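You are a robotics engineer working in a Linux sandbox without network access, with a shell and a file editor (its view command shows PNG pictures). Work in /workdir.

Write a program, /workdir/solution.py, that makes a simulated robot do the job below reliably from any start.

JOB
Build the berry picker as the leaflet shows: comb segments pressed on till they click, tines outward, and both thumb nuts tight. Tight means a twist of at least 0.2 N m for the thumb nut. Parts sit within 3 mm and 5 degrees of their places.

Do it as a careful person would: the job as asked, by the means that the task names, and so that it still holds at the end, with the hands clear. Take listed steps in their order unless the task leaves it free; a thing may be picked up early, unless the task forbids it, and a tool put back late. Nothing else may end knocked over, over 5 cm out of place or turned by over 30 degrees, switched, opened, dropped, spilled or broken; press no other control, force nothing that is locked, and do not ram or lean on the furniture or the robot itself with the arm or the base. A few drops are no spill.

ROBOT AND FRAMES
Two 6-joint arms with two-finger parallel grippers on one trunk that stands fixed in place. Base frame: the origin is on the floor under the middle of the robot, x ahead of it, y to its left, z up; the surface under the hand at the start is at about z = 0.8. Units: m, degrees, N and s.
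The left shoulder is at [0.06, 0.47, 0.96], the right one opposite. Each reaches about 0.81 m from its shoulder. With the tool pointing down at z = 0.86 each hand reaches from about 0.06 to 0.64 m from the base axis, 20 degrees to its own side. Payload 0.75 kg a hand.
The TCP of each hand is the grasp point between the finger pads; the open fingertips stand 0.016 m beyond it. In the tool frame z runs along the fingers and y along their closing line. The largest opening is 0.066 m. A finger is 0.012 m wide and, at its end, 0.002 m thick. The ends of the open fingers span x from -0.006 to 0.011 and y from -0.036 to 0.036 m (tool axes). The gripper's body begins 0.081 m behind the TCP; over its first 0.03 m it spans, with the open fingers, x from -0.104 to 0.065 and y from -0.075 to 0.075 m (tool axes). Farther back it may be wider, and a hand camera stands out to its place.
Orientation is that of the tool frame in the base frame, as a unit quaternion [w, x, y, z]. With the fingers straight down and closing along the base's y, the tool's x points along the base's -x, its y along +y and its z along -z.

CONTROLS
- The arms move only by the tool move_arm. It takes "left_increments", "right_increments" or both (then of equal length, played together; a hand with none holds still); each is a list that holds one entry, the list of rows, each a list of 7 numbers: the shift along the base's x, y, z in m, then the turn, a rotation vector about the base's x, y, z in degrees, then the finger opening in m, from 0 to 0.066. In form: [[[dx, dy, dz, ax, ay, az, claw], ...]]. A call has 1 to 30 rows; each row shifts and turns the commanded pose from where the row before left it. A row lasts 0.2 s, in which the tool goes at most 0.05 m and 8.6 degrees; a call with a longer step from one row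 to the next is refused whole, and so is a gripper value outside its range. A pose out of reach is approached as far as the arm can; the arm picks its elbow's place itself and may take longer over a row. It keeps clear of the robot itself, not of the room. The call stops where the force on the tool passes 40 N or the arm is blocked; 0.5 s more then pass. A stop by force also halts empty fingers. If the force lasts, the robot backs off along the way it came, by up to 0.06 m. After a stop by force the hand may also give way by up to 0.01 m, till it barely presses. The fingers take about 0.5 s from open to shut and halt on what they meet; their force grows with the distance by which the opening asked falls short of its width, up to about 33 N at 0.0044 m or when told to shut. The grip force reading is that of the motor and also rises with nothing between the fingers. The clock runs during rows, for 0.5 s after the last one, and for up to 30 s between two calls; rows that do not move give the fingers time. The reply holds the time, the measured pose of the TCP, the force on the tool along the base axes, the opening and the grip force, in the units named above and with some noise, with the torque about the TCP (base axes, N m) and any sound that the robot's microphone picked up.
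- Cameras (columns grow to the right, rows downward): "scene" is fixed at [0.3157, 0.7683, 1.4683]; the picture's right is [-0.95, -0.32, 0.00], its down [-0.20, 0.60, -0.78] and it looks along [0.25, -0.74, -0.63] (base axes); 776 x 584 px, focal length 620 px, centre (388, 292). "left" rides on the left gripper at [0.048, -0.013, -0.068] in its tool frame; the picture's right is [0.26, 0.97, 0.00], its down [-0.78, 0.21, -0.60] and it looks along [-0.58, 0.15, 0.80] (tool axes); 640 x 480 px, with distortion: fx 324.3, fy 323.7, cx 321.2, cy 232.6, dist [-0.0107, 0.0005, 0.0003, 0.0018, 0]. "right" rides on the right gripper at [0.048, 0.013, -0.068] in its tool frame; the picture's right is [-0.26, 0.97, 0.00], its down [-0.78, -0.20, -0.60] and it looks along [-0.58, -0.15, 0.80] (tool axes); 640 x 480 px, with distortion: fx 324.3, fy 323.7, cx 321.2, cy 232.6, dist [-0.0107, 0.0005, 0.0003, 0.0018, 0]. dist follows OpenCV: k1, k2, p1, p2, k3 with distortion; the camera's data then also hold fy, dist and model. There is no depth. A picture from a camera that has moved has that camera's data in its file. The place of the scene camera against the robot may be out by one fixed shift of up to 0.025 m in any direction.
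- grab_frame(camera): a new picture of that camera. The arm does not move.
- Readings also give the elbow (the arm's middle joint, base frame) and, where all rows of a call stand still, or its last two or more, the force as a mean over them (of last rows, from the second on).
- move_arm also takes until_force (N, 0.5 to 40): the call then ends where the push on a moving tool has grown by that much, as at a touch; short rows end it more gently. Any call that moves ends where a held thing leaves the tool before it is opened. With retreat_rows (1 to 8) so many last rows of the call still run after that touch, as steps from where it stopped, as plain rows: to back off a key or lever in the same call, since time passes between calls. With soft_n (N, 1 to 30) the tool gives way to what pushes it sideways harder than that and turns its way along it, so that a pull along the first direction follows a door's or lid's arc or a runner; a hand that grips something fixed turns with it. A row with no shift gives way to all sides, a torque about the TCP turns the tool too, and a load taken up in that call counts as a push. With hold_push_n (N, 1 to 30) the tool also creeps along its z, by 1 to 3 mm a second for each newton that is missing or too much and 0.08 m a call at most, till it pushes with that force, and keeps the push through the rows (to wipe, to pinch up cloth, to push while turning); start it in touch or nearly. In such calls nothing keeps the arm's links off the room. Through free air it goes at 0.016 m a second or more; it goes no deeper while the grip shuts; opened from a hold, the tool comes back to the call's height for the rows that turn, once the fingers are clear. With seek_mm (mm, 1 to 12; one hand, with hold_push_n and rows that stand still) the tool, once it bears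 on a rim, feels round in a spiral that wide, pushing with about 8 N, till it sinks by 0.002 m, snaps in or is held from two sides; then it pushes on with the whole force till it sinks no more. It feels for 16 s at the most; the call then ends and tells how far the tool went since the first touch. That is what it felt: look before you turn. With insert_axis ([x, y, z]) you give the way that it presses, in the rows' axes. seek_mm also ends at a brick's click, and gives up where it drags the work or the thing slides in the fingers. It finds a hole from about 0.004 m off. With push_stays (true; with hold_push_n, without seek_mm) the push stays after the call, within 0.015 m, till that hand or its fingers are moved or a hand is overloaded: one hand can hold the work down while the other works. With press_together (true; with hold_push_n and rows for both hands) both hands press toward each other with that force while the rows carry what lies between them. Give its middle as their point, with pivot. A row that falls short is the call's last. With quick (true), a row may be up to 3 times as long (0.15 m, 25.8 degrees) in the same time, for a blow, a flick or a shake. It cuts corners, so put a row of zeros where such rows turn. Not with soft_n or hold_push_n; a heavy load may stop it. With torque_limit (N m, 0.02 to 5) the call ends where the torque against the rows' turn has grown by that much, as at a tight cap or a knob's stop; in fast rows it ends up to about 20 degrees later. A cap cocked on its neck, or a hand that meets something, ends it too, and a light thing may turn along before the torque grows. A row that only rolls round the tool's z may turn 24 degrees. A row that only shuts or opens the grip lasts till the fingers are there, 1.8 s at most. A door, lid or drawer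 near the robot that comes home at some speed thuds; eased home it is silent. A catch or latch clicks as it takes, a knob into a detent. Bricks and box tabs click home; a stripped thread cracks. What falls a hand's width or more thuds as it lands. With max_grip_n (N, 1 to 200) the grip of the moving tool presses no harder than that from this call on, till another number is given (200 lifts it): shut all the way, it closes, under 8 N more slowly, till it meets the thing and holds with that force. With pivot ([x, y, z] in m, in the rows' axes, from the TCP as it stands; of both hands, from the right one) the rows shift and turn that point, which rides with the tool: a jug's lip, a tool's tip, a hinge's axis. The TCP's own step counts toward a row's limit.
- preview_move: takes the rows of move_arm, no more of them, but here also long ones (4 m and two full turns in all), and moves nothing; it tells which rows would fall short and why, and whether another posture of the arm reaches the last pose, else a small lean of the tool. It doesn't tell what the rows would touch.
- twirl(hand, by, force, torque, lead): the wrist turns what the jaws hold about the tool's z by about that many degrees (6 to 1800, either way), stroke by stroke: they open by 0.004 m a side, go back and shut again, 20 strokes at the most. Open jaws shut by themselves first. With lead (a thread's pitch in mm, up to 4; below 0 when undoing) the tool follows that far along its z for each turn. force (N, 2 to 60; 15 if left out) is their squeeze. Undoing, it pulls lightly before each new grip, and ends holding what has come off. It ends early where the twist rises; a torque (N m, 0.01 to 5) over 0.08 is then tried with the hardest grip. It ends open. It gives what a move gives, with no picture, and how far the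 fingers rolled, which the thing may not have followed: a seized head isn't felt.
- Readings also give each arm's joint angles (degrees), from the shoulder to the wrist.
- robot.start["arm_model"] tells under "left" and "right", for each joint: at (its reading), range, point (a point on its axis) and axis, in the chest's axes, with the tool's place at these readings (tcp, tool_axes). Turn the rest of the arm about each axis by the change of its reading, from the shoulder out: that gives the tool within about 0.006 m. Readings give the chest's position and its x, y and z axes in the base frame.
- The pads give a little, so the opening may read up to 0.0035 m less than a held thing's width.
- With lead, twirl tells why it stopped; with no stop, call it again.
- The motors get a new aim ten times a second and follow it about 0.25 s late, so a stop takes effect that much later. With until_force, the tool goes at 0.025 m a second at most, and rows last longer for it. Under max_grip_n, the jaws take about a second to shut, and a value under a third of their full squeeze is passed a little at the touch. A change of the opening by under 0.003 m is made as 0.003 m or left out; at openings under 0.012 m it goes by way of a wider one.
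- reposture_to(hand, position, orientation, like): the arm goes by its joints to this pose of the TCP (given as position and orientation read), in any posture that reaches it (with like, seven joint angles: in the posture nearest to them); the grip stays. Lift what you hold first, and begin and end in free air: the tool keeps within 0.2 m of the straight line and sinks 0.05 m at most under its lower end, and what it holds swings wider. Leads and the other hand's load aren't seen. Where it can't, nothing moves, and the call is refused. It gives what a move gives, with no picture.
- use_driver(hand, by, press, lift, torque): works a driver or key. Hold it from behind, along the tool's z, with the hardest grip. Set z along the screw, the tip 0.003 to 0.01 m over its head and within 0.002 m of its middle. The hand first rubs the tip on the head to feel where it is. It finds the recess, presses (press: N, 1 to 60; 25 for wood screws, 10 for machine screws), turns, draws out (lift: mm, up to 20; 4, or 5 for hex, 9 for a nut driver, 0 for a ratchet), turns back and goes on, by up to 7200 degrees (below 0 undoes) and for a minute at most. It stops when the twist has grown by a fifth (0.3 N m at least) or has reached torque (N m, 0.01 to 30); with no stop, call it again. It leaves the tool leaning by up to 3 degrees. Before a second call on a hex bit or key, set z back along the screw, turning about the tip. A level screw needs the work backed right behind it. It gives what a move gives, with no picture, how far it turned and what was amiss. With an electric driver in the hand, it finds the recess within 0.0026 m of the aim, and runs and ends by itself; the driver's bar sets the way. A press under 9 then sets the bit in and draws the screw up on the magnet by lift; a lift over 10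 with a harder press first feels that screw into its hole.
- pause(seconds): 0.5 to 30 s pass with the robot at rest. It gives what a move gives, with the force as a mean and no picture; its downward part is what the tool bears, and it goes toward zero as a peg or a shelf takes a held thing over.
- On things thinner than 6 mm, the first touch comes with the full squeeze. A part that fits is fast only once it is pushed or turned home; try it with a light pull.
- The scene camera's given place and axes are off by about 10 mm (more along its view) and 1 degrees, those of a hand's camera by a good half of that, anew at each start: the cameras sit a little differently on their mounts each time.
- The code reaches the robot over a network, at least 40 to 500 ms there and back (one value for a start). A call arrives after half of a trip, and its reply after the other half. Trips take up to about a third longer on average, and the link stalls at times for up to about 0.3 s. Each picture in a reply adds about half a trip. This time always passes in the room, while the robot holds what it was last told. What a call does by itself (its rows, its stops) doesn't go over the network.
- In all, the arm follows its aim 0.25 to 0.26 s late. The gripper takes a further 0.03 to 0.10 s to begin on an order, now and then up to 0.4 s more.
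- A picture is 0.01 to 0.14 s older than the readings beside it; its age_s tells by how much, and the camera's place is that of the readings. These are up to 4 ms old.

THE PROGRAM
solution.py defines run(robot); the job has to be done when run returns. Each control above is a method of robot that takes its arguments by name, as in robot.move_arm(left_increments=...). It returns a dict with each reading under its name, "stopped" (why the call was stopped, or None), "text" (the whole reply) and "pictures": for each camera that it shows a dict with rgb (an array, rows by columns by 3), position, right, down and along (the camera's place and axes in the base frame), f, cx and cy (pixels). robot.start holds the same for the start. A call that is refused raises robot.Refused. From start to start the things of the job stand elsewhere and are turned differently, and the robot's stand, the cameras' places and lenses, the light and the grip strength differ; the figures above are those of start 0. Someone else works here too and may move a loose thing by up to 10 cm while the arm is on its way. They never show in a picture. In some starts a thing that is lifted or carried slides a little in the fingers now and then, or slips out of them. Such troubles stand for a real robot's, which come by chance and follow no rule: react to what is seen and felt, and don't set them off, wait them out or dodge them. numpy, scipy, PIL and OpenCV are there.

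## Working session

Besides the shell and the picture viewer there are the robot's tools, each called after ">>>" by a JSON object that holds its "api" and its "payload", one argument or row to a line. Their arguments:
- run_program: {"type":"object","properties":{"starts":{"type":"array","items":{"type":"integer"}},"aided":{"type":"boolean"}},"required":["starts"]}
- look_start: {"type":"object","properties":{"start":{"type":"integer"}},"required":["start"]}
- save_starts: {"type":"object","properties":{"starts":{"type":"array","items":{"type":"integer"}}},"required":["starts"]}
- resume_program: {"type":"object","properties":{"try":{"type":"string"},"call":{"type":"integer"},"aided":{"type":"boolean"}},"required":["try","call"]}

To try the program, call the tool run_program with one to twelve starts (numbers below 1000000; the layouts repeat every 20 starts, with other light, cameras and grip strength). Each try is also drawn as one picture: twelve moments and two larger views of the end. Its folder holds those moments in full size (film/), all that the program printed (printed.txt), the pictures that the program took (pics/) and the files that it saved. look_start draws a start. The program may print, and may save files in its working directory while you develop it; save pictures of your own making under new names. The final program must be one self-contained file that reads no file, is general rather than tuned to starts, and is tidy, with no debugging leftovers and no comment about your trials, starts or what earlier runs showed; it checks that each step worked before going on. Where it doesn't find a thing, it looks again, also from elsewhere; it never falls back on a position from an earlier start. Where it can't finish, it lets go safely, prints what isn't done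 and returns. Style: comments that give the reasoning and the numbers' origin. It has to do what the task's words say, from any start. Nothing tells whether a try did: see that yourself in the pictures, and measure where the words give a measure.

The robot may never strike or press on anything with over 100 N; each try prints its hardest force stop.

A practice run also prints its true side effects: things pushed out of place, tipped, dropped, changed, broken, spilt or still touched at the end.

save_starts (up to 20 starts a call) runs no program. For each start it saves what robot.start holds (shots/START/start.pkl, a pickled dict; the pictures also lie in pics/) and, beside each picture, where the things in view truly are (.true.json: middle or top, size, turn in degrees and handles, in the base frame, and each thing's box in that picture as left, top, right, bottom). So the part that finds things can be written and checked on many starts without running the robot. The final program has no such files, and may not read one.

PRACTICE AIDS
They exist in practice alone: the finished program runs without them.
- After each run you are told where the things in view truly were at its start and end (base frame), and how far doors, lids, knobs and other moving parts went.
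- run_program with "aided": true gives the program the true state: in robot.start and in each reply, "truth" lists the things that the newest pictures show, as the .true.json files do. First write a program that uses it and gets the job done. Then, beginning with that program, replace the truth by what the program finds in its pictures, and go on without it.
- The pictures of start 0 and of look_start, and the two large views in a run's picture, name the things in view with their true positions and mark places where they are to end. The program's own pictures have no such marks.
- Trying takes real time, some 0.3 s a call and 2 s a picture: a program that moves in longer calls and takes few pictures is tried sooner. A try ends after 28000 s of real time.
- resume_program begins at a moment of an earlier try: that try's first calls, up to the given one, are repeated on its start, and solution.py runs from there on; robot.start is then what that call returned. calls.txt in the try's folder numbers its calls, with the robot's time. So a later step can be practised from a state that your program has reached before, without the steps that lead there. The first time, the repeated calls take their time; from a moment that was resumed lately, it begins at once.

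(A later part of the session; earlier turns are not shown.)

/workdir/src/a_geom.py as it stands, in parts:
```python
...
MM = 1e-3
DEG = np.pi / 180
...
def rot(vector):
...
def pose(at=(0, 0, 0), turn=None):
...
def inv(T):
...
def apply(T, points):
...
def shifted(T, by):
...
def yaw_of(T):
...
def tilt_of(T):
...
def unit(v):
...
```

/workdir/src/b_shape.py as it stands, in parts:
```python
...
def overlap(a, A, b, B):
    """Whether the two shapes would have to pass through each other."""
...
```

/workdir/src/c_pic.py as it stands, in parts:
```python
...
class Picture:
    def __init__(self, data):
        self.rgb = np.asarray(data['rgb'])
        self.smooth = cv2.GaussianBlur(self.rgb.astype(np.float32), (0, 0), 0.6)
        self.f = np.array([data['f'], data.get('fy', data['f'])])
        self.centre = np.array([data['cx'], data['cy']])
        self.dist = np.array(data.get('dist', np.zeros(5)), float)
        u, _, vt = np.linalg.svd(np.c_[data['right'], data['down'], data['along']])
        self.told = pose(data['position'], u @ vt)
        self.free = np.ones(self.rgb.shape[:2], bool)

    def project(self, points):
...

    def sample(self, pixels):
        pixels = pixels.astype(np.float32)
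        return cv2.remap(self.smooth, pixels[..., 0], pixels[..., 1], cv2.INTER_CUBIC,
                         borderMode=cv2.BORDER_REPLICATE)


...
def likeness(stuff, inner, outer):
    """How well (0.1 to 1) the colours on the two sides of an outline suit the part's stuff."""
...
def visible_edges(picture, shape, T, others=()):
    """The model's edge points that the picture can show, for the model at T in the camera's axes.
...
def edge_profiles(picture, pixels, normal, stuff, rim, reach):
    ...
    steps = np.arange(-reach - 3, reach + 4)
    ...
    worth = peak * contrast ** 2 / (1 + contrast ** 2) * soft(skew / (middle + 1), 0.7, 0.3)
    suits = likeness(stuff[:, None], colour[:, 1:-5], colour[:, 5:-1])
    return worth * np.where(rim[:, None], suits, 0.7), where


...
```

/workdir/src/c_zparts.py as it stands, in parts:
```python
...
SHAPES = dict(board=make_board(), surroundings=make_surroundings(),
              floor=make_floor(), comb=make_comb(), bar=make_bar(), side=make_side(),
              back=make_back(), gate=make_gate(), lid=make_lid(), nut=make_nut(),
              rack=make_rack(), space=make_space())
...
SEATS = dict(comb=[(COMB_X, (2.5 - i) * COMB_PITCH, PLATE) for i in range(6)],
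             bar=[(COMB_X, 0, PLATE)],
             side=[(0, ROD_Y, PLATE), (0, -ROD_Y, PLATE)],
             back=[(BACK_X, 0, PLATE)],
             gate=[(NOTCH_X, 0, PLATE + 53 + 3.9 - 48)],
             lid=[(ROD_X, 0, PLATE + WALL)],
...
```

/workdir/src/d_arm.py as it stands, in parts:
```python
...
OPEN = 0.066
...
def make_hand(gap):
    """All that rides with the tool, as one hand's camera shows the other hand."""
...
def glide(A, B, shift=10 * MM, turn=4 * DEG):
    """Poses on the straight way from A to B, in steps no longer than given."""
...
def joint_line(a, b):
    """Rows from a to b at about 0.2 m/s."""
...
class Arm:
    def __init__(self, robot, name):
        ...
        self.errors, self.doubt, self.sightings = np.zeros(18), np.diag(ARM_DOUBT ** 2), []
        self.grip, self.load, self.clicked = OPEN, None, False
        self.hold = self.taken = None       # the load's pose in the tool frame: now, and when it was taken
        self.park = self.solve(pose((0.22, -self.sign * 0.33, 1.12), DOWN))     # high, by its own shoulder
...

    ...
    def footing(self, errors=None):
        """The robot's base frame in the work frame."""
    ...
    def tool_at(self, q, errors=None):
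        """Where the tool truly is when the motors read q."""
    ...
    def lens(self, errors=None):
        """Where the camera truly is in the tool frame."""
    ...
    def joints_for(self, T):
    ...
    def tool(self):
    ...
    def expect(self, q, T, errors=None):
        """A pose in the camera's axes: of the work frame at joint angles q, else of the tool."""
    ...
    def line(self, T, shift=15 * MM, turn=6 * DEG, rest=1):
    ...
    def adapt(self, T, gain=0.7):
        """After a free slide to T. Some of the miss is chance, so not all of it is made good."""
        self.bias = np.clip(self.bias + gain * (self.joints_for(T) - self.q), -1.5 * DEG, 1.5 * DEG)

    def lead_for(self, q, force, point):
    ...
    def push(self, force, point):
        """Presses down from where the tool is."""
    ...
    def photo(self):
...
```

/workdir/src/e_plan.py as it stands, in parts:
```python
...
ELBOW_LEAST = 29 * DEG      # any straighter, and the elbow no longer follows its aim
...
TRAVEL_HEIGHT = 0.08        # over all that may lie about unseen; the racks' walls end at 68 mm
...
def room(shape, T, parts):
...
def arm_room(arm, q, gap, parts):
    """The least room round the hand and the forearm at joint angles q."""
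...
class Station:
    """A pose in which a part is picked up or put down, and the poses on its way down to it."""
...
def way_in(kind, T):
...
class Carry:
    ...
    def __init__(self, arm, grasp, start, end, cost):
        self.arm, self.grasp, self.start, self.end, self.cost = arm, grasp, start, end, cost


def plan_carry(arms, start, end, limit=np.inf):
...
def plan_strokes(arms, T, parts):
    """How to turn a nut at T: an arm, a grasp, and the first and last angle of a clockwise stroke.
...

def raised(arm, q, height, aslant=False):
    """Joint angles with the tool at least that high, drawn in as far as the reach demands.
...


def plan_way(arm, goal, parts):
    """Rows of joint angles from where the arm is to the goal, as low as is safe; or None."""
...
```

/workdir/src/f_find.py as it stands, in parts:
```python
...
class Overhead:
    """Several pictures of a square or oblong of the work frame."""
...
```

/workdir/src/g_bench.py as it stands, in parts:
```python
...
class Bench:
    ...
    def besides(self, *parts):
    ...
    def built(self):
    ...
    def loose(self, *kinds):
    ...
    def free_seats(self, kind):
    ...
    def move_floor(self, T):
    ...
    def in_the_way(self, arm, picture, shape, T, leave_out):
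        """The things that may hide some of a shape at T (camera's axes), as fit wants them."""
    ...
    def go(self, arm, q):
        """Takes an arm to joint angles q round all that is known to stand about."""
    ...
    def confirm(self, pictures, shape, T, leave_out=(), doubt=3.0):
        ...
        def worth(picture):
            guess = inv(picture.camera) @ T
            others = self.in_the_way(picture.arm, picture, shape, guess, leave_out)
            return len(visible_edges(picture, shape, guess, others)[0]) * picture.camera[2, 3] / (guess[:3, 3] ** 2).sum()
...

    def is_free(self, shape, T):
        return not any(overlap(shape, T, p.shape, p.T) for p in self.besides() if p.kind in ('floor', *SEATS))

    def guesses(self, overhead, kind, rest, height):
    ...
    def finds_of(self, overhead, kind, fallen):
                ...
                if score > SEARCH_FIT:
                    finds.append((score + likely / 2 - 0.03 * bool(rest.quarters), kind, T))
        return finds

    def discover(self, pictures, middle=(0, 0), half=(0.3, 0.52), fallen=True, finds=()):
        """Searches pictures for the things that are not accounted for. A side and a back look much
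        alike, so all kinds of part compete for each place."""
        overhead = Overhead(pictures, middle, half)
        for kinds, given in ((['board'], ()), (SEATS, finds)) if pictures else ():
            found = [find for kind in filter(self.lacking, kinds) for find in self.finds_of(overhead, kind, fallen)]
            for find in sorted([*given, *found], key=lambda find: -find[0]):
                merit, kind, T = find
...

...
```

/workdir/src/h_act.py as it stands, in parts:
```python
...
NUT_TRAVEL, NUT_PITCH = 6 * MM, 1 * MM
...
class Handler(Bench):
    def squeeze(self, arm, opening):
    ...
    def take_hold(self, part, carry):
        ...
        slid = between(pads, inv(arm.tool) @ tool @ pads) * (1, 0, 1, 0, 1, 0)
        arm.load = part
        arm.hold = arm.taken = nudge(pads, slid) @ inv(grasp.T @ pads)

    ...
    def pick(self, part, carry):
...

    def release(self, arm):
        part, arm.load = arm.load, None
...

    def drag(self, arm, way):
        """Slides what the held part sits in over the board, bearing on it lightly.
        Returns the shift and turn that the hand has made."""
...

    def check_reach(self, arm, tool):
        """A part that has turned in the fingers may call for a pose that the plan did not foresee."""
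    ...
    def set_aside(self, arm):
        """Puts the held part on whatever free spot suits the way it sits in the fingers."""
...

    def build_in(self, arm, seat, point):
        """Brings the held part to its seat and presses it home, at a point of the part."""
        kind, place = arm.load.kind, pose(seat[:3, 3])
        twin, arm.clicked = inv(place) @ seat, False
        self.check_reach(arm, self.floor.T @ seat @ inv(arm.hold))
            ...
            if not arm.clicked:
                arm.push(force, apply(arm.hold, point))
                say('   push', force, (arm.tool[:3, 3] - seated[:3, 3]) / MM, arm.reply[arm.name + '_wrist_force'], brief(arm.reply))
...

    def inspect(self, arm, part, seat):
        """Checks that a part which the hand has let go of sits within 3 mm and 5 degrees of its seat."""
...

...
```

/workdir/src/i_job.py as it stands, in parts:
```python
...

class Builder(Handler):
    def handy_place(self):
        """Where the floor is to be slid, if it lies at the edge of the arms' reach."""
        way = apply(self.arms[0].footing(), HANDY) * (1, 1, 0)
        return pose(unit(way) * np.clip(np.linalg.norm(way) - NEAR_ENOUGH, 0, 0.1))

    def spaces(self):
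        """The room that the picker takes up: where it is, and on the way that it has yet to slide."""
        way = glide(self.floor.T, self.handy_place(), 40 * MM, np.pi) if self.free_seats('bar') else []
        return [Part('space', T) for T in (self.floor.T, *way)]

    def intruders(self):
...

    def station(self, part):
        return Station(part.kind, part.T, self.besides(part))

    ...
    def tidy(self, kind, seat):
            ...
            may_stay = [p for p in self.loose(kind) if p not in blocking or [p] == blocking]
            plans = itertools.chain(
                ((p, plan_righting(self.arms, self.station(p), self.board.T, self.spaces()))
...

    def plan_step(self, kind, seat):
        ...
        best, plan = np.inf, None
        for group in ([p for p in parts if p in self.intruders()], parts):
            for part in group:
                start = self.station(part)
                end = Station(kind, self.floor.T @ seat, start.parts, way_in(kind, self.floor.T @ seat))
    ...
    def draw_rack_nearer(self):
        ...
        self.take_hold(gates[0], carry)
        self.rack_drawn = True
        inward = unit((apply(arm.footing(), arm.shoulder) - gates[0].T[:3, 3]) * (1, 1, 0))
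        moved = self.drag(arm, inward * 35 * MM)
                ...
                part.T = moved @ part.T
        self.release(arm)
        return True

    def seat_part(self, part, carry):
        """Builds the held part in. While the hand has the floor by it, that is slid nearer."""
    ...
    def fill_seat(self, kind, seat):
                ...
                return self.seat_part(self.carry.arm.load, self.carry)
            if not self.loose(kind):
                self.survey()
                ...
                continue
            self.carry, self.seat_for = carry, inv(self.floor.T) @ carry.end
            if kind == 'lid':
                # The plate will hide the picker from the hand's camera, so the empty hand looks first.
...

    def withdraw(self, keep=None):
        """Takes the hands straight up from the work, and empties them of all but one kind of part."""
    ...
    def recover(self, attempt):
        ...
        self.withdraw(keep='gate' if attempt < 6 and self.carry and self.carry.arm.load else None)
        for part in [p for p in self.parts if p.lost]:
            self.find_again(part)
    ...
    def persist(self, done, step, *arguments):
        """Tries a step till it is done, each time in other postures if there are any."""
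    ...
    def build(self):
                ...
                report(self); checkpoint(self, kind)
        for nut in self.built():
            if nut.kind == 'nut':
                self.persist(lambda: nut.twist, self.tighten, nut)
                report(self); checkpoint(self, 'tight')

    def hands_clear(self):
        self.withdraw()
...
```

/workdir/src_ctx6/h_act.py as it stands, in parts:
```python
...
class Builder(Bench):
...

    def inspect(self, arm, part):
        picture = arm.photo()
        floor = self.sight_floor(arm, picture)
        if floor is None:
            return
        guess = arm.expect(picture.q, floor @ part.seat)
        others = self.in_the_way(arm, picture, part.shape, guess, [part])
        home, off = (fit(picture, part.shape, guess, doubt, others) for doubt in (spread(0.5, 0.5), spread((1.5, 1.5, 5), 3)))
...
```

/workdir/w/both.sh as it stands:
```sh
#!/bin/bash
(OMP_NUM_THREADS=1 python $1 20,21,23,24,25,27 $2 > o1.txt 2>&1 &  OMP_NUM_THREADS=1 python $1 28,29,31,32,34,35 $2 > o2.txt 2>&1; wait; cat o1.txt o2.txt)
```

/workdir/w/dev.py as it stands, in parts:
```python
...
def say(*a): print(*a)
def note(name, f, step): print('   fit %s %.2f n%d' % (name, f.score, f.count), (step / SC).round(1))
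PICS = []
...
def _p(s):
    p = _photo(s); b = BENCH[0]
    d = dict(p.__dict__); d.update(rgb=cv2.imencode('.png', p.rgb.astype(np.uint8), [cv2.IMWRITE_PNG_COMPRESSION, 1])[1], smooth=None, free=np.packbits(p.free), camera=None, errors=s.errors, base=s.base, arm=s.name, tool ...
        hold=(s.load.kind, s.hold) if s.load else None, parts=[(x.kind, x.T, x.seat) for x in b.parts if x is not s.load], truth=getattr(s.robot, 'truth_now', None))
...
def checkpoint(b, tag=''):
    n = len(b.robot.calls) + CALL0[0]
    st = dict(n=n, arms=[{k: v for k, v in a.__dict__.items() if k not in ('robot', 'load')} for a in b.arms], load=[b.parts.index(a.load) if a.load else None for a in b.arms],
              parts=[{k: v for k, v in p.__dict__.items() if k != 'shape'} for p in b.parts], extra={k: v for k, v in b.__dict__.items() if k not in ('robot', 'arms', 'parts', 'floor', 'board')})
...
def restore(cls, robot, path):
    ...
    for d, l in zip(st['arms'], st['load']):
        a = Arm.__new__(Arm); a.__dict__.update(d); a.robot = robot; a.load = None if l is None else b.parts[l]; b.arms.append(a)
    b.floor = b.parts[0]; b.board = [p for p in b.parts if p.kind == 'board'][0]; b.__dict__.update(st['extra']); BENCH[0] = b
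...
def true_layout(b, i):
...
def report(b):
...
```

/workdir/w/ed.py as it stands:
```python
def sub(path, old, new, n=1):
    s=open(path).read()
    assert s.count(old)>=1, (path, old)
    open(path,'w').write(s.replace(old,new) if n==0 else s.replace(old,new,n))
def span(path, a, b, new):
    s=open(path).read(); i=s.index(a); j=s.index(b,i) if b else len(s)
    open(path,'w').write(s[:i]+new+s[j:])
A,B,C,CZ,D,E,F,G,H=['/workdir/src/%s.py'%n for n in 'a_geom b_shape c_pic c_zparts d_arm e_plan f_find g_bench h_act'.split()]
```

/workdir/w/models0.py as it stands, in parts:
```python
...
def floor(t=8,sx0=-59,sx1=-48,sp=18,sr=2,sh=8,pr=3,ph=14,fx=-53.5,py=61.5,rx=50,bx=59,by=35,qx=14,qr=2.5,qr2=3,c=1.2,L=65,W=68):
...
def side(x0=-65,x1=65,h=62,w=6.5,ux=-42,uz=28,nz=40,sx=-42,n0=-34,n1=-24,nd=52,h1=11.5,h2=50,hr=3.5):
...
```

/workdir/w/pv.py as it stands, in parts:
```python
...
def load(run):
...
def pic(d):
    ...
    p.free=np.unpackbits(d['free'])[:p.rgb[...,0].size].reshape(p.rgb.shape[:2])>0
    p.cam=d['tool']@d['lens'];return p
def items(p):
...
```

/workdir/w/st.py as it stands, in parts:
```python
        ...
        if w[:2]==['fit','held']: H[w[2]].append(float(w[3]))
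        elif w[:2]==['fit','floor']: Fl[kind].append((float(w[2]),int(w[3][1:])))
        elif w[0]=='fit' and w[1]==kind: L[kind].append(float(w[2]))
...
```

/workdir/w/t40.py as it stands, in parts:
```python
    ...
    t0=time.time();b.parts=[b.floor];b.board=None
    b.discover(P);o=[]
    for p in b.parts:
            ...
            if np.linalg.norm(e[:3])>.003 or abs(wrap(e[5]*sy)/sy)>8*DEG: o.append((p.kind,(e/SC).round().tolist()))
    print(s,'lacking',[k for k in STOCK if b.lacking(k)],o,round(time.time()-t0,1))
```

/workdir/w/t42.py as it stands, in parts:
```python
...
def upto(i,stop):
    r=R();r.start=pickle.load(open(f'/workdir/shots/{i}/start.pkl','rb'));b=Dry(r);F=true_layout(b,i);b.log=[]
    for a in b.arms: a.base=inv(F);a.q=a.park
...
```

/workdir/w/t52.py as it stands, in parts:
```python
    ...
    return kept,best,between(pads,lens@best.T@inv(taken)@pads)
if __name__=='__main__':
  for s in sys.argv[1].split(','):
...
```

```bash
cd /workdir/w && python - <<'EOF'
from ed import *
I='/workdir/src/i_job.py'
sub(D,"""        self.bias = np.clip(self.bias + gain * (self.joints_for(T) - self.q), -1.5 * DEG, 1.5 * DEG)
""","""        if abs(self.tool[2, 3] - T[2, 3]) < 6 * MM:
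            self.bias = np.clip(self.bias + gain * (self.joints_for(T) - self.q), -1.5 * DEG, 1.5 * DEG)
""")
sub(D,"        self.grip, self.load, self.clicked = OPEN, None, False\n","        self.grip, self.load, self.carry, self.clicked = OPEN, None, None, False\n")
sub(E,"""self.cost = arm, grasp, start, end, cost
""","""self.cost = arm, grasp, start, end, cost
        self.seat = None        # the end in the floor's frame, if the part is built in there
""")
sub(H,"        arm.load = part\n","        arm.load, arm.carry = part, carry\n")
span(H,'    def release(','    def drag(','''    def let_go(self, arm):
        self.squeeze(arm, arm.gap + 11 * MM)
        arm.line(shifted(arm.tool, Z * 40 * MM), shift=8 * MM)

''')
sub(H,"""        self.release(arm)
        part.T = pose(np.r_[part.T[:2, 3], T[2, 3]], rot(Z * yaw_of(part.T @ inv(T))) @ T[:3, :3])
        part.lost = early
""","""        reached = arm.tool @ arm.hold
        part.T = pose(np.r_[reached[:2, 3], T[2, 3]], rot(Z * yaw_of(reached @ inv(T))) @ T[:3, :3])
        part.lost, arm.load = early, None
        self.let_go(arm)
""")
sub(H,"Slides what the held part sits in over the board","Slides what the fingers grip over the board")
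sub(H,'''    def build_in(self, arm, seat, point):
        """Brings the held part to its seat and presses it home, at a point of the part."""
        kind, place = arm.load.kind, pose(seat[:3, 3])
''','''    def build_in(self, arm):
        """Brings the held part to its seat and presses it home."""
        kind, seat = arm.load.kind, arm.carry.seat
        place = pose(seat[:3, 3])
''')
sub(H,"arm.push(force, apply(arm.hold, point))","arm.push(force, apply(arm.hold, arm.carry.grasp.point))")
span(H,'    def inspect(','        others = self.in_the_way','''    def inspect(self, arm, part):
        """Checks that a part which the hand has let go of sits within 3 mm and 5 degrees of its seat."""
        picture = arm.photo()
        guess = arm.expect(picture.q, self.sight_floor(arm, picture) @ part.seat)
        if part.kind == 'comb' and arm.clicked:
            return
''')
sub(I,"class Builder(Handler):\n","class Builder(Handler):\n    rack_drawn = False\n\n")
span(I,'    def station(','            plans = itertools.chain','''    def blockers(self, kind, seat):
        way = [self.floor.T @ seat, *way_in(kind, self.floor.T @ seat)]
        return [p for p in self.loose() if min(room(SHAPES[kind], T, [p]) for T in way) < 4 * MM]

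    def station(self, part):
        return Station(part.kind, part.T, self.besides(part))

    def shift(self, part, carry):
        self.pick(part, carry)
        self.put_down(carry.arm, carry.end)

    def tidy(self, kind, seat):
        """Rights what has fallen over, and moves away what lies where the picker needs room.
        Parts of the kind that comes next may stay there, unless they block each other's way."""
        for _ in range(12):
            blocking = self.blockers(kind, seat)
            may_stay = [p for p in self.loose(kind) if p not in blocking or [p] == blocking]
''')
sub(I,"""        for group in ([p for p in parts if p in self.intruders()], parts):
            for part in group:
""","""        for group in (self.blockers(kind, seat), self.intruders(), parts):
            for part in [p for p in parts if p in group]:
""")
span(I,"        self.rack_drawn = True\n","            if not self.loose(kind):",'''        self.rack_drawn, arm.load, at = True, None, gates[0].T[:3, 3]
        moved = self.drag(arm, unit((apply(arm.footing(), arm.shoulder) - at) * (1, 1, 0)) * 35 * MM)
        for part in self.parts:
            if part.kind in ('rack', 'back', 'gate') and np.linalg.norm(part.T[:3, 3] - at) < 0.08:
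                part.T = moved @ part.T
        self.let_go(arm)
        return True

    def seat_load(self, arm):
        """Builds the held part in. While the hand has the floor by it, that is slid nearer."""
        self.build_in(arm)
        part, arm.load = arm.load, None
        part.seat = shifted(arm.carry.seat, Z * NUT_TRAVEL * (part.kind == 'nut'))
        part.T = self.floor.T @ part.seat
        way = self.handy_place()[:3, 3] - self.floor.T[:3, 3]
        if part.kind in ('comb', 'bar') and np.linalg.norm(way) > 20 * MM and not self.intruders():
            self.move_floor(self.drag(arm, way) @ self.floor.T)
        self.let_go(arm)
        self.inspect(arm, part)

    def fill_seat(self, kind, seat):
        """Builds in the handiest part of a kind, by way of a free spot if need be."""
        for _ in range(5):
            for arm in self.arms:
                if arm.load:
                    return self.seat_load(arm)
''')
sub(I,"            self.carry, self.seat_for = carry, inv(self.floor.T) @ carry.end\n","            carry.seat = inv(self.floor.T) @ carry.end\n")
sub(I,"if self.free_seats('bar') else []","if self.loose('side')[1:] else []")
span(I,"    def withdraw(","        for part in [p for p in self.parts if p.lost]",'''    def withdraw(self, keep_gate=False):
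        """Takes the hands straight up from the work, and empties them."""
        for arm in self.arms:
            if not arm.load and arm.grip < 0.01:
                self.squeeze(arm, arm.gap + 12 * MM)
            self.lift(arm, min(0.04, 0.15 - arm.tool[2, 3]))
            if arm.load and not (keep_gate and arm.load.kind == 'gate' and arm.carry.seat is not None):
                self.set_aside(arm)

    def recover(self, attempt):
        """Clears up after a mishap and finds what is lost; every third time it takes stock anew.
        The gate stays in the hand as long as there is hope, for it would hardly stand."""
        self.withdraw(keep_gate=attempt < 6)
''')
span(I,"        for nut in self.built():\n            if nut.kind","    def hands_clear",'''                for nut in self.built():
                    if nut.kind == 'nut' and not nut.twist:
                        self.persist(lambda: nut.twist, self.tighten, nut)
                        report(self); checkpoint(self, 'tight')

''')
sub('dev.py',"a.__dict__.update(d); a.robot","a.shunned = []; a.carry = None; a.__dict__.update(d); a.robot")
sub('dev.py',"if k not in ('robot', 'load')}","if k not in ('robot', 'load', 'carry')}")
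sub('dev.py',"n%d' % (name, f.score, f.count)","n%d/%d' % (name, f.score, f.firm, f.count)")
sub('st.py',"int(w[3][1:])","int(w[3][1:].split('/')[0])")
open('ed.py','a').write("I='/workdir/src/i_job.py'\n")
EOF
cat > dry.py <<'EOF'
# plan-only dry run over layouts
from eng import *
import eng,sys,time,pickle
class R:
    pass
class Dry(Builder):
    def travel(s,arm,q):
        if plan_way(arm,q,s.besides()) is None: s.log.append('NOWAY')
        arm.q=q
    def take_hold(s,part,c):
        arm=c.arm;tool=c.start@c.grasp.T;arm.grip=arm.gap=OPEN
        s.go(arm,raised(arm,arm.joints_for(tool),tool[2,3]+.055))
        arm.load=part;arm.carry=c;arm.hold=inv(c.grasp.T);arm.gap=c.grasp.width;arm.grip=0;arm.q=arm.joints_for(tool)
        s.log.append('%s%s%.0f'%(part.kind[:3:2],arm.name[0].upper(),c.cost));s.lifts+=1
    def lift(s,arm,rise): arm.q=arm.joints_for(shifted(arm.tool,Z*rise))
    def sight_load(s,*a): return True
    def sight_floor(s,*a): return s.floor.T
    def inspect(s,*a): pass
    def let_go(s,arm): arm.gap=arm.grip=arm.gap+.01;s.lift(arm,.04)
    def drag(s,arm,way):
        T=shifted(arm.tool,way);s.log.append('[drag %.0f%s]'%(np.linalg.norm(way)/MM,'' if min(arm_room(arm,q,.02,[p for p in s.besides() if p.seat is None and p.kind not in('floor','gate')]) for q in arm.joints_for(glide(arm.tool,T)))>.004 else ' HIT'));arm.q=arm.joints_for(T);return pose(way)
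    def put_down(s,arm,T,anyhow=False):
        s.check_reach(arm,T@inv(arm.hold));s.go(arm,arm.joints_for(shifted(T@inv(arm.hold),Z*.03)));arm.load.T=T;arm.load=None;s.log[-1]+='>'
    def build_in(s,arm):
        p=arm.load;seat=arm.carry.seat;place=pose(seat[:3,3]);F=s.floor.T;s.check_reach(arm,F@seat@inv(arm.hold))
        s.go(arm,arm.joints_for(way_in(p.kind,F@place)[0]@inv(place)@seat@inv(arm.hold)))
        arm.q=arm.joints_for(F@seat@inv(arm.hold))
eng.say=lambda *a:None
Arm.photo=lambda s:None
def dry(i):
    r=R();r.start=pickle.load(open(f'/workdir/shots/{i}/start.pkl','rb'));b=Dry(r);F=true_layout(b,i);b.log=[];b.lifts=0
    for a in b.arms: a.base=inv(F);a.q=a.park
    return b
if __name__=='__main__':
  for i in map(int,sys.argv[1].split(',')):
    b=dry(i);t0=time.time()
    for kind in SEATS:
        for seat in b.free_seats(kind):
            try: b.fill_seat(kind,seat)
            except Trouble as e:
                b.log.append('!!%s!!'%e)
                for a in b.arms: a.load=None
    for n in b.built():
        if n.kind=='nut':
            p=plan_strokes(b.arms,b.floor.T@pose(np.r_[n.seat[:2,3],.0815]),b.besides(n));b.log.append('%s%d/%.0f'%(p[0].name[0],p[1].lean,(p[2]-p[3])/DEG) if p else 'NOTURN')
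    print(i,b.lifts,' '.join(b.log),round(time.time()-t0),flush=True)
EOF
(OMP_NUM_THREADS=1 timeout 570 python dry.py 5,0,1,2,3,4,6,7,8,9 > o1.txt 2>&1 &  OMP_NUM_THREADS=1 timeout 570 python dry.py 15,10,11,12,13,14,16,17,18,19 > o2.txt 2>&1; wait); cat o1.txt o2.txt
```

```text
5 19 cmR0 cmL6 [drag 97] cmL1 cmL3 cmL0> cmR1 cmL8> cmR1 brR0 sdL2 sdL3> sdR2 gtR0 [drag 35] bcR3 gtR0 ldR1 ntR1 ntL1> ntR2 l-20/105 r0/180 30
0 15 cmL0 [drag 43] cmL1 cmL1 cmL1 cmL1 !!no comb can be brought to its place!! brR0 sdL1 sdL0> sdR2 bcR1> bcL3 gtR0 ldR2 ntR3 ntR1 l-10/150 r-5/180 16
1 18 ntR0> cmR0 cmR5 [drag 53] cmL2 cmR2 NOWAY cmL0> cmR1 cmL0> cmR1 brR0 sdL2 sdL1> sdR1 bcR2 gtR0 ldR0 ntR1 ntR0 r-20/105 r0/180 18
2 16 ntR0> cmL0 cmR1 cmL1 cmL1 cmL2 cmL3 brR0 sdL1 sdL0> sdR1 bcR3 gtR0 ldR1 ntL1 ntR0 r0/180 l-20/135 12
3 17 ntL0> cmL0 cmR1 cmL1 cmL1 cmL3 cmL2> cmR1 brR0 sdL1 sdL0> sdR0 bcR3 gtR0 ldR1 ntL1 ntR0 r0/180 l-20/135 14
4 18 ntL0> cmL0 cmL1 cmL1 cmL2 cmL0> cmR1 cmL1> cmR1 brR0 sdL1 sdL0> sdR0 bcR3 gtR0 ldR1 ntL1 ntR0 l-20/135 r0/180 19
6 16 cmL0 [drag 43] cmL1 cmL1 cmL1 cmL1 cmL0> cmL1 brR0 sdL0 sdL5 bcR0> bcL1 gtR1 ldR3 ntL1 ntR0 l0/180 r-5/180 14
7 17 cmL0 cmL1 cmL1 cmL1 cmL1 cmL1> cmL1 brR0 sdL0 sdL0> sdR2 bcR0> bcL2 gtR1 ldR3 ntL0 ntR0 r-5/180 l0/180 18
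8 16 cmL0 cmL1 cmL1 cmL1 cmL2 cmL0> cmR1 brR0 sdL1 sdL0> sdR0 bcR3 gtR0 ldR1 ntR2 ntR0 l-20/135 r0/180 14
9 15 cmL0 cmR1 cmL1 cmL1 cmL2 cmL1> cmR1 brR0 sdL1 sdL0> sdR0 bcR3 gtR0 ldR1 ntR2 !!no nut can be brought to its place!! l-20/135 9
15 17 brR1> ntR0> cmL0 [drag 72] cmL1 cmL1 cmL1 cmL1 cmL1 brR0 sdL0 sdL7 bcR3> bcL2 NOWAY gtR1 ldR3 ntR4 ntR0 r-5/180 l0/180 23
10 17 ntR0> cmL0 [drag 43] cmL1 cmL1 cmL1 cmR3 cmL4 brR0 sdL1 sdL0> sdR2 bcR1> bcL3 gtR0 ldR2 ntR3 ntR0 l-10/150 r-5/180 19
11 17 ntL0> cmR0 cmL1 cmL1 cmL1 cmL2 cmL3 brR0 sdL1 sdL0> sdR1 bcR3 gtR0 ldR1 ntL1 ntL0> ntR0 r0/180 l-20/135 15
12 17 ntR0> cmL0 [drag 36] cmL1 cmL1 cmL2 cmL2 cmL0> cmR1 brR0 sdL2 sdL0> sdR2 bcR6 gtR0 ldR1 ntR2 ntR0 l-20/105 r0/180 13
13 16 cmL0 [drag 43] cmL1 cmL1 cmL1 cmL1 cmL1> cmL1 brR0 sdL0 sdL5 bcR0> bcL1 gtR1 ldR3 ntL0 ntR0 l0/180 r-5/180 16
14 16 cmR0 cmR1 [drag 87] cmL2 cmR2 NOWAY cmL3 cmL0> cmR1 brR0 sdL3 sdL2> sdR0 bcR1 gtR0 ldR0 ntR1 ntR0 r-15/105 r0/180 13
16 16 ntL0> cmR0 cmL1 cmL1 cmL1 cmL2 cmL3 brR0 sdL1 sdL0> sdR1 bcR3 gtR0 ldR1 ntL1 ntR0 l-20/135 r0/180 13
17 16 cmL0 [drag 43] cmL1 cmL1 cmL1 cmL1 cmL5 brR0 sdL1 sdL0> sdR2 bcR1> bcL3 gtR0 ldR2 ntR3 ntR0 r-5/180 l-10/150 18
18 16 cmR0 cmL1 cmL1 cmL1 cmL2 cmL0> cmR1 brR0 sdL1 sdL0> sdR0 bcR3 gtR0 ldR1 ntR2 ntR0 r0/180 l-20/135 14
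19 16 cmL0 cmR1 cmL1 cmL2 cmL2 cmL0> cmR1 brR0 sdL1 sdL0> sdR0 bcR3 gtR0 ldR1 ntL1 ntR0 l-20/135 r0/180 13
```

```bash
cd /workdir/w && python - <<'EOF'
from ed import *
sub(I,"if self.loose('side')[1:] else []","if self.free_seats('bar') else []")
span(I,"        part, arm.load = arm.load, None\n        part.seat = shifted","        self.let_go(arm)\n        self.inspect",'''        way = self.handy_place()[:3, 3] - self.floor.T[:3, 3]
        slide = self.free_seats('bar') and np.linalg.norm(way) > 20 * MM and not self.intruders()
        part, arm.load = arm.load, None
        part.seat = shifted(arm.carry.seat, Z * NUT_TRAVEL * (part.kind == 'nut'))
        part.T = self.floor.T @ part.seat
        if slide:
            self.move_floor(self.drag(arm, way) @ self.floor.T)
''')
EOF
cat > t53.py <<'EOF'
from dry import *
def travel(s,arm,q):
    if plan_way(arm,q,s.besides()) is None:
        gap=round(max(arm.gap,arm.grip),3)
        print('NOWAY',arm.name,arm.load and arm.load.kind,arm.q/DEG,q/DEG,arm.tool[:3,3],arm.tool_at(q)[:3,3])
        for h in (.1,.2,.3,.36):
            a,b_=raised(arm,arm.q,h),raised(arm,q,h);print(h,arm.tool_at(a)[:3,3],arm.tool_at(b_)[:3,3])
        for e in (arm.q,q):
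            for u in arm.joints_for(glide(arm.tool_at(e),arm.tool_at(raised(arm,e,.2)),.015)):
                print('  ',arm.tool_at(u)[:3,3],[(p.kind,round(arm_room(arm,u,gap,[p])/MM,1)) for p in s.besides() if arm_room(arm,u,gap,[p])<.0199],[(p.kind,round(room(arm.load.shape,arm.tool_at(u)@arm.hold,[p])/MM,1)) for p in s.besides() if arm.load and room(arm.load.shape,arm.tool_at(u)@arm.hold,[p])<.0199])
        raise SystemExit
    arm.q=q
Dry.travel=travel
b=dry(int(sys.argv[1]))
for kind in SEATS:
    for seat in b.free_seats(kind): b.fill_seat(kind,seat)
EOF
python t53.py 1; python t53.py 15
```

```text
NOWAY right comb [ 48.95  51.19  46.44  10.34  71.22 136.57] [ 46.8   27.7   88.05  12.67  53.87 130.24] [-0.04  0.11  0.05] [-0.1   0.01  0.06]
0.1 [-0.05  0.1   0.1 ] [-0.1   0.01  0.1 ]
0.2 [-0.07  0.07  0.2 ] [-0.1   0.01  0.2 ]
0.3 [-0.11  0.02  0.3 ] [-0.1   0.01  0.3 ]
0.36 [-0.14 -0.02  0.36] [-0.13 -0.03  0.36]
   [-0.04  0.1   0.07] [('floor', np.float64(-0.4))] [('floor', np.float64(6.0))]
   [-0.05  0.1   0.08] [('floor', np.float64(-2.7))] [('floor', np.float64(3.8))]
   [-0.05  0.1   0.09] [('floor', np.float64(-3.1))] [('floor', np.float64(3.6))]
   [-0.05  0.09  0.11] [('floor', np.float64(1.6))] [('floor', np.float64(5.4))]
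   [-0.05  0.09  0.12] [('floor', np.float64(10.1))] [('floor', np.float64(8.0))]
   [-0.06  0.09  0.13] [] [('floor', np.float64(16.0))]
   [-0.06  0.08  0.15] [] []
   [-0.06  0.08  0.16] [] []
   [-0.07  0.07  0.17] [] []
   [-0.07  0.07  0.19] [] []
   [-0.07  0.07  0.2 ] [] []
   [-0.1   0.01  0.07] [] []
   [-0.1   0.01  0.09] [] []
   [-0.1   0.01  0.1 ] [] []
   [-0.1   0.01  0.12] [] []
   [-0.1   0.01  0.13] [] []
   [-0.1   0.01  0.14] [] []
   [-0.1   0.01  0.16] [] []
   [-0.1   0.01  0.17] [] []
   [-0.1   0.01  0.19] [] []
   [-0.1   0.01  0.2 ] [] []
NOWAY left back [ 58.83  25.37  86.21 -14.77  73.88 -66.37] [ 47.64  41.97  47.05   3.78  76.45 165.23] [-0.14  0.06  0.09] [-0.02 -0.03  0.14]
0.1 [-0.14  0.06  0.1 ] [-0.02 -0.03  0.14]
0.2 [-0.14  0.06  0.2 ] [-0.04 -0.02  0.2 ]
0.3 [-0.14  0.06  0.3 ] [-0.08  0.03  0.3 ]
0.36 [-0.17  0.1   0.36] [-0.11  0.07  0.36]
   [-0.14  0.06  0.1 ] [] []
   [-0.14  0.06  0.12] [] []
   [-0.14  0.06  0.13] [] []
   [-0.14  0.06  0.14] [] []
   [-0.14  0.06  0.16] [] []
   [-0.14  0.06  0.17] [] []
   [-0.14  0.06  0.19] [] []
   [-0.14  0.06  0.2 ] [] []
   [-0.03 -0.03  0.15] [] [('floor', np.float64(5.0))]
   [-0.03 -0.03  0.16] [] [('floor', np.float64(13.0))]
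   [-0.03 -0.02  0.18] [] []
   [-0.04 -0.02  0.19] [] []
   [-0.04 -0.02  0.2 ] [] []
```

```bash
cd /workdir/w && python - <<'EOF'
from ed import *
span(E,'def raised(',None,'''def raised(arm, q, height):
    """Joint angles with the tool at least that high, drawn in as far as the reach demands."""
    T = arm.tool_at(q)
    if T[2, 3] >= height:
        return q
    T[2, 3] = height
    inward = unit((apply(arm.footing(), arm.shoulder) - T[:3, 3]) * (1, 1, 0))
    while arm.joints_for(T)[2] < min(q[2], 45 * DEG) - 0.1 * DEG:
        T = shifted(T, inward * 4 * MM)
    return arm.joints_for(T)


def plan_way(arm, goal, parts):
    """Rows of joint angles from where the arm is to the goal: up, across as low as is safe,
    and down. None if there is no such way."""
    gap = round(max(arm.gap, arm.grip), 3)
    riders = [(make_hand(gap), np.eye(4))] + ([(arm.load.shape, arm.hold)] if arm.load else [])
    corners = np.vstack([apply(T, shape.hull) for shape, T in riders])

    def room_at(q):
        tool = arm.tool_at(q)
        return min([arm_room(arm, q, gap, parts)] + [room(shape, tool @ T, parts) for shape, T in riders[1:]])

    ends = [(apply(arm.tool_at(q), corners), room_at(q)) for q in (arm.q, goal)]

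    def is_clear(rows):
        for q in [q for a, b in zip(rows, rows[1:]) for q in ((a + b) / 2, b)]:
            points = apply(arm.tool_at(q), corners)
            aside = [np.linalg.norm((points - there)[:, :2], axis=1).max() for there, _ in ends]
            # Near its ends a way need not have more room than they have.
            wanted = min(12 * MM, *[least - 1 * MM + 0.1 * far for far, (_, least) in zip(aside, ends)]) - slack
            if (min(aside) > 60 * MM and points[:, 2].min() < TRAVEL_HEIGHT) or room_at(q) < wanted:
                return False
        return True

    def straight(a, b):
        return [] if a is b else list(arm.joints_for(glide(arm.tool_at(a), arm.tool_at(b), 30 * MM)))

    def climb(q, height):
        """Straight up if it can; else first back along the fingers, or aslant to some side."""
        T = arm.tool_at(q)
        if T[2, 3] >= height:
            return [q]
        ways = [Z, -T[:3, 2], *[Z + rot(Z * angle * DEG) @ X * 0.4 for angle in range(0, 360, 45)]]
        for via in [q] + [arm.joints_for(shifted(T, way * min(length, height - T[2, 3])))
                          for length in (0.05, 0.12) for way in ways]:
            if via[2] >= min(q[2], ELBOW_LEAST):
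                rows = [q] + straight(q, via) + straight(via, raised(arm, via, height))
                if is_clear(rows):
                    return rows
        return None

    for slack, height in itertools.product((0, 3 * MM), (0, *np.arange(0.06, 0.37, 0.025))):
        up = climb(arm.q, height)
        down = up and climb(goal, height)
        if down and is_clear([up[-1]] + joint_line(up[-1], down[-1])):
            # The arm lags a quarter of a second, so it waits at the corners.
            return up[1:] + up[1:][-1:] + joint_line(up[-1], down[-1]) + down[::-1] * (len(down) > 1)
    return None
''')
EOF
(OMP_NUM_THREADS=1 timeout 570 python dry.py 5,0,1,2,3,4,6,7,8,9 > o1.txt 2>&1 &  OMP_NUM_THREADS=1 timeout 570 python dry.py 15,10,11,12,13,14,16,17,18,19 > o2.txt 2>&1; wait); cat o1.txt o2.txt | awk '{printf "%s:%s/%ss ", $1,$2,$NF} /NOWAY|HIT|Error/{print}'; echo; ./both.sh t40.py | grep -v "^found\|^      no"
```

```text
5:19/31s 0:15/16s 1:18/18s 2:16/12s 3:17/14s 4:18/19s 6:16/14s 7:17/19s 8:16/15s 9:15/9s 15:17/18s 10:17/19s 11:17/15s 12:17/14s 13:16/17s 14:16/13s 16:16/14s 17:16/18s 18:16/16s 19:16/13s 
Still running in the background as job /tmp/bash_jobs.1000/25d26ad672d3 (pid 4523).
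```

```bash
cd /workdir/w && sleep 30; cat o1.txt o2.txt | grep -v "^found\|^      no"; ps aux | grep t40 | head
```

```text
agent     4534  0.0  0.1   5260  4192 ?        S    10:09   0:00 /bin/bash ./both.sh t40.py
agent     4536  0.0  0.0   5260  1924 ?        S    10:09   0:00 /bin/bash ./both.sh t40.py
agent     4560  0.0  0.0   4320  2672 ?        S    10:16   0:00 grep t40
```

```bash
cd /workdir/w && kill -- -$(cat /tmp/bash_jobs.1000/25d26ad672d3/pid); sed -i 's/b.discover(P);/b.discover(P,fallen=len(sys.argv)>2);/; s/^eng.say=.*/eng.say=lambda *a:None/; s/round(time.time()-t0,1))/round(time.time()-t0,1),flush=True)/' t40.py; timeout 500 ./both.sh t40.py
```

```text
20 lacking [] [] 38.1
21 lacking [] [] 37.6
23 lacking [] [] 35.5
24 lacking [] [] 37.2
25 lacking [] [] 36.5
27 lacking [] [('board', [1.0, -3.0, 0.0, 0.0, 0.0, -0.0])] 36.6
28 lacking [] [] 38.5
29 lacking [] [] 36.2
31 lacking [] [('board', [2.0, -2.0, 0.0, 0.0, 0.0, -1.0])] 36.8
32 lacking [] [('board', [2.0, -4.0, 0.0, 0.0, 0.0, -1.0])] 36.4
34 lacking [] [] 37.8
35 lacking [] [] 36.5
```

```bash
cd /workdir/w && grep -n "TROUBLE\|DROPPED\|^TRUE\|pic \|^found\|CHECKPOINT" ../runs/028_start44/log.txt | sed -n '/DROPPED/,$p' | head -16 | cut -c1-330; cat > t51.py <<'EOF'
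from pv import *
import time,glob,cProfile,pstats
def setup(run,ck,idx):
    b=restore(Builder,None,f'{run}/ck_{ck}.pkl');D=load(run);P=[]
    for i in idx:
        p=pic(D[i]);p.arm=b.arms[p.arm=='right'];p.camera=p.arm.tool_at(p.q)@p.arm.lens();P.append(p)
    return b,P
if __name__=='__main__':
  ck=min(int(f.split('ck_')[1][:-4]) for f in glob.glob('/workdir/runs/028_start47/ck_*'))
  pr=cProfile.Profile();pr.enable()
  for run,ck,idx,kind,mid,half in [('028_start47',ck,range(18),'bar',(0,0),(.3,.52)),('028_start41',241,(69,70,71),'comb',(-.16,.12),(.22,.22))]:
    b,P=setup(run,ck,idx);b.parts=[p for p in b.parts if p not in b.loose(kind)];t0=time.time()
    b.discover(P,mid,half);print(time.time()-t0)
  pr.disable();pstats.Stats(pr).sort_stats('cumtime').print_stats(14)
EOF
python t51.py | cut -c1-140
```

```text
355:DROPPED bar [-0.05 -0.14  0.03]
356:TROUBLE the bar is not where it was
357:TRUE [('bar', -80.0, -176.0, 14.0, -26.0, 180), ('side', 80.0, 280.0, 37.0, -90.0, 0), ('side', 80.0, 220.0, 37.0, -90.0, 0), ('back', 130.0, -250.0, 37.0, -90.0, 0), ('gate', 80.0, -250.0, 32.0, -90.0, 0), ('lid', -90.0, -280.0, 25.0, -90.0, 0), ('comb', -95.0, -43.0, 20.0, -90.0, 1), ('comb', -95.0, -7.0, 19.0, -90.0, 0), 
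358:CHECKPOINT 294 trouble 08:36:36 cpu 74 t 424.0 540.0
359:  [pic 82 call 297]
360:  [pic 83 call 299]
361:  [pic 84 call 301]
362:found bar 1.03 [ -79. -175.   -0.] 63 0
364:  [pic 85 call 303]
366:  [pic 86 call 305]
371:TROUBLE the bar is not where it was
372:TRUE [('bar', -80.0, -176.0, 14.0, -26.0, 180), ('side', 80.0, 280.0, 37.0, -90.0, 0), ('side', 80.0, 220.0, 37.0, -90.0, 0), ('back', 130.0, -250.0, 37.0, -90.0, 0), ('gate', 80.0, -250.0, 32.0, -90.0, 0), ('lid', -90.0, -280.0, 25.0, -90.0, 0), ('comb', -95.0, -43.0, 20.0, -90.0, 1), ('comb', -95.0, -7.0, 19.0, -90.0, 0), 
373:CHECKPOINT 311 trouble 08:37:15 cpu 75 t 424.0 563.3
374:  [pic 87 call 315]
375:  [pic 88 call 317]
376:  [pic 89 call 319]
found bar 0.78 [  19. -356.   -6.] 166 7
      no bar 0.78 [  19. -356.   -6.] 166 7
      no bar 0.63 [  18. -360.   -0.] 166 0
      no bar 0.62 [290. 188.  10.] 179 84
      no bar 0.60 [300. 174.  -6.] 180 90
      no bar 0.59 [299. 185.  -5.] 179 88
34.79180145263672
found comb 0.99 [  9. 107.   0.] -95 0
      no comb 0.88 [  1. 108.   9.] -97 91
      no comb 0.86 [ 18. 106.   8.] -94 89
      no comb 0.80 [  9. 107.  18.] 0 179
      no comb 0.68 [-57.  15.  22.] 1 96
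found comb 0.66 [-161.  120.   -0.] -178 0
      no comb 0.57 [-79.  41.  15.] 1 3
      no comb 0.54 [-68.  17.  32.] 149 104
      no comb 0.53 [-78.   0.  23.] 1 83
28.222383499145508
         10356078 function calls (10354637 primitive calls) in 61.845 seconds

   Ordered by: cumulative time
   List reduced from 418 to 14 due to restriction <14>

   ncalls  tottime  percall  cumtime  percall filename:lineno(function)
      183    0.021    0.000   32.961    0.180 /workdir/src/g_bench.py:233(confirm)
      577    0.033    0.000   29.681    0.051 /workdir/src/g_bench.py:67(sight)
      577    3.337    0.006   25.429    0.044 /workdir/src/c_pic.py:156(fit)
       27    4.889    0.181   22.111    0.819 /workdir/src/f_find.py:58(search)
      923    1.074    0.001   16.857    0.018 /workdir/src/c_pic.py:132(refine)
       51    1.193    0.023   16.829    0.330 /workdir/src/f_find.py:30(edges)
   366192   10.235    0.000   10.235    0.000 {method 'reduce' of 'numpy.ufunc' objects}
     5793    0.736    0.000    9.747    0.002 /workdir/src/c_pic.py:71(visible_edges)
      273    1.916    0.007    9.581    0.035 /workdir/src/f_find.py:88(edges_by_heading)
     4779    0.683    0.000    7.874    0.002 /workdir/src/c_pic.py:53(likeness)
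     4269    0.958    0.000    7.121    0.002 /workdir/src/c_pic.py:90(edge_profiles)
    17364    1.840    0.000    4.420    0.000 /workdir/src/b_shape.py:119(hides)
    17652    3.160    0.000    4.161    0.000 /workdir/src/c_pic.py:16(project)
      577    0.009    0.000    3.546    0.006 /workdir/src/d_arm.py:154(doubt_of)
```

```bash
cd /workdir/w && python - <<'EOF'
from ed import *
sub(C,"""        self.free = np.ones(self.rgb.shape[:2], bool)
""","""        self.free = np.ones(self.rgb.shape[:2], bool)           # not covered by the fingers
        self.claimed = np.zeros(self.rgb.shape[:2], np.uint8)   # on an edge of something known
""")
sub(C,'''    def sample(self, pixels):
        pixels = pixels.astype(np.float32)
        return cv2.remap(self.smooth, pixels[..., 0], pixels[..., 1], cv2.INTER_CUBIC,
                         borderMode=cv2.BORDER_REPLICATE)
''','''    def sample(self, pixels, image=None):
        pixels = pixels.astype(np.float32)
        return cv2.remap(self.smooth if image is None else image, pixels[..., 0], pixels[..., 1],
                         cv2.INTER_CUBIC, borderMode=cv2.BORDER_REPLICATE)
''')
sub(C,"""    suits = likeness(stuff[:, None], colour[:, 1:-5], colour[:, 5:-1])
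""","""    worth *= 1 - 0.7 * picture.sample(line[:, 3:-3], picture.claimed)
    suits = likeness(stuff[:, None], colour[:, 1:-5], colour[:, 5:-1])
""")
sub(G,"""    def is_free(self, shape, T):
        return not any(overlap(shape, T, p.shape, p.T) for p in self.besides() if p.kind in ('floor', *SEATS))
""","""    def claim_edges(self, picture):
        \"\"\"Marks the known parts' edges, so that a search does not take them for another part's.\"\"\"
        for part in [self.floor, *self.built(), *self.loose()]:
            T = inv(picture.camera) @ part.T
            others = self.in_the_way(picture.arm, picture, part.shape, T, [part])
            for pixel, normal in zip(*visible_edges(picture, part.shape, T, others)[2:4]):
                ends = np.rint(pixel + np.outer((-3, 3), normal[::-1] * (1, -1))).astype(int).tolist()
                cv2.line(picture.claimed, *ends, 1, 3)

    def is_free(self, shape, T):
        return not any(overlap(shape, T, p.shape, p.T) for p in self.besides() if p.kind not in ('board', 'rack'))
""")
sub(G,"""        overhead = Overhead(pictures, middle, half)
        for kinds""","""        overhead = Overhead(pictures, middle, half)
        for picture in pictures:
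            self.claim_edges(picture)
        for kinds""")
sub(G,"""                    finds.append((score + likely / 2 - 0.03 * bool(rest.quarters), kind, T))
""","""                    oddness = 0.04 * bool(rest.quarters) + 0.08 * (guess[2, 3] > 7 * MM)
                    finds.append((score + likely / 2 - oddness, kind, T))
                    say('         cand', kind, '%.2f %.2f' % (score, likely), (T[:3, 3] / MM).round(), round(tilt_of(T) / DEG))
""")
sub('pv.py',"    p.cam=d['tool']","    p.claimed=np.zeros(p.free.shape,np.uint8)\n    p.cam=d['tool']")
sub('dev.py',"smooth=None,","smooth=None, claimed=None,")
sub('t51.py',"(.22,.22))]:","(.22,.22)),('028_start44',294,(82,83,84),'bar',(-.05,-.14),(.22,.22)),('028_start44',311,(87,88,89),'bar',(-.05,-.14),(.22,.22))]:")
sub('t51.py',"pr.disable();pstats.Stats(pr).sort_stats('cumtime').print_stats(14)","")
sub('t51.py',"pr=cProfile.Profile();pr.enable()","")
EOF
python t51.py | cut -c1-140
```

```text
         cand bar 0.42 0.43 [  18. -360.   -0.] 0
         cand bar 0.56 0.43 [  19. -356.   -6.] 7
         cand bar 0.54 0.47 [  19. -356.   -6.] 7
         cand bar 0.42 0.50 [  94. -227.    9.] 89
         cand bar 0.42 0.48 [ 141. -250.    9.] 90
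found bar 0.78 [  19. -356.   -6.] 166 7
      no bar 0.78 [  19. -356.   -6.] 166 7
      no bar 0.63 [  18. -360.   -0.] 166 0
      no bar 0.63 [  94. -227.    9.] -2 89
      no bar 0.63 [ 141. -250.    9.] 180 90
30.394919395446777
         cand comb 0.67 0.64 [  9. 107.   0.] 0
         cand comb 0.39 0.54 [-161.  120.   -0.] 0
         cand comb 0.60 0.59 [ 18. 106.   8.] 89
         cand comb 0.61 0.60 [  1. 108.   9.] 91
         cand comb 0.53 0.62 [  9. 107.  18.] 179
found comb 0.99 [  9. 107.   0.] -95 0
      no comb 0.87 [  1. 108.   9.] -97 91
      no comb 0.85 [ 18. 106.   8.] -94 89
      no comb 0.79 [  9. 107.  18.] 0 179
found comb 0.66 [-161.  120.   -0.] -178 0
21.892956733703613
         cand bar 0.62 0.81 [ -79. -175.   -0.] 0
         cand bar 0.38 0.54 [ -85. -189.   12.] 90
         cand bar 0.73 0.79 [ -80. -176.   28.] 179
         cand bar 0.74 0.48 [ -80. -176.   28.] 179
         cand bar 0.45 0.48 [ -68. -181.   28.] 178
found bar 1.09 [ -80. -176.   28.] -117 179
      no bar 1.02 [ -79. -175.   -0.] 63 0
      no bar 0.94 [ -80. -176.   28.] -77 179
      no bar 0.65 [ -68. -181.   28.] -84 178
      no bar 0.60 [ -85. -189.   12.] 64 90
15.030882596969604
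14.132418870925903
```

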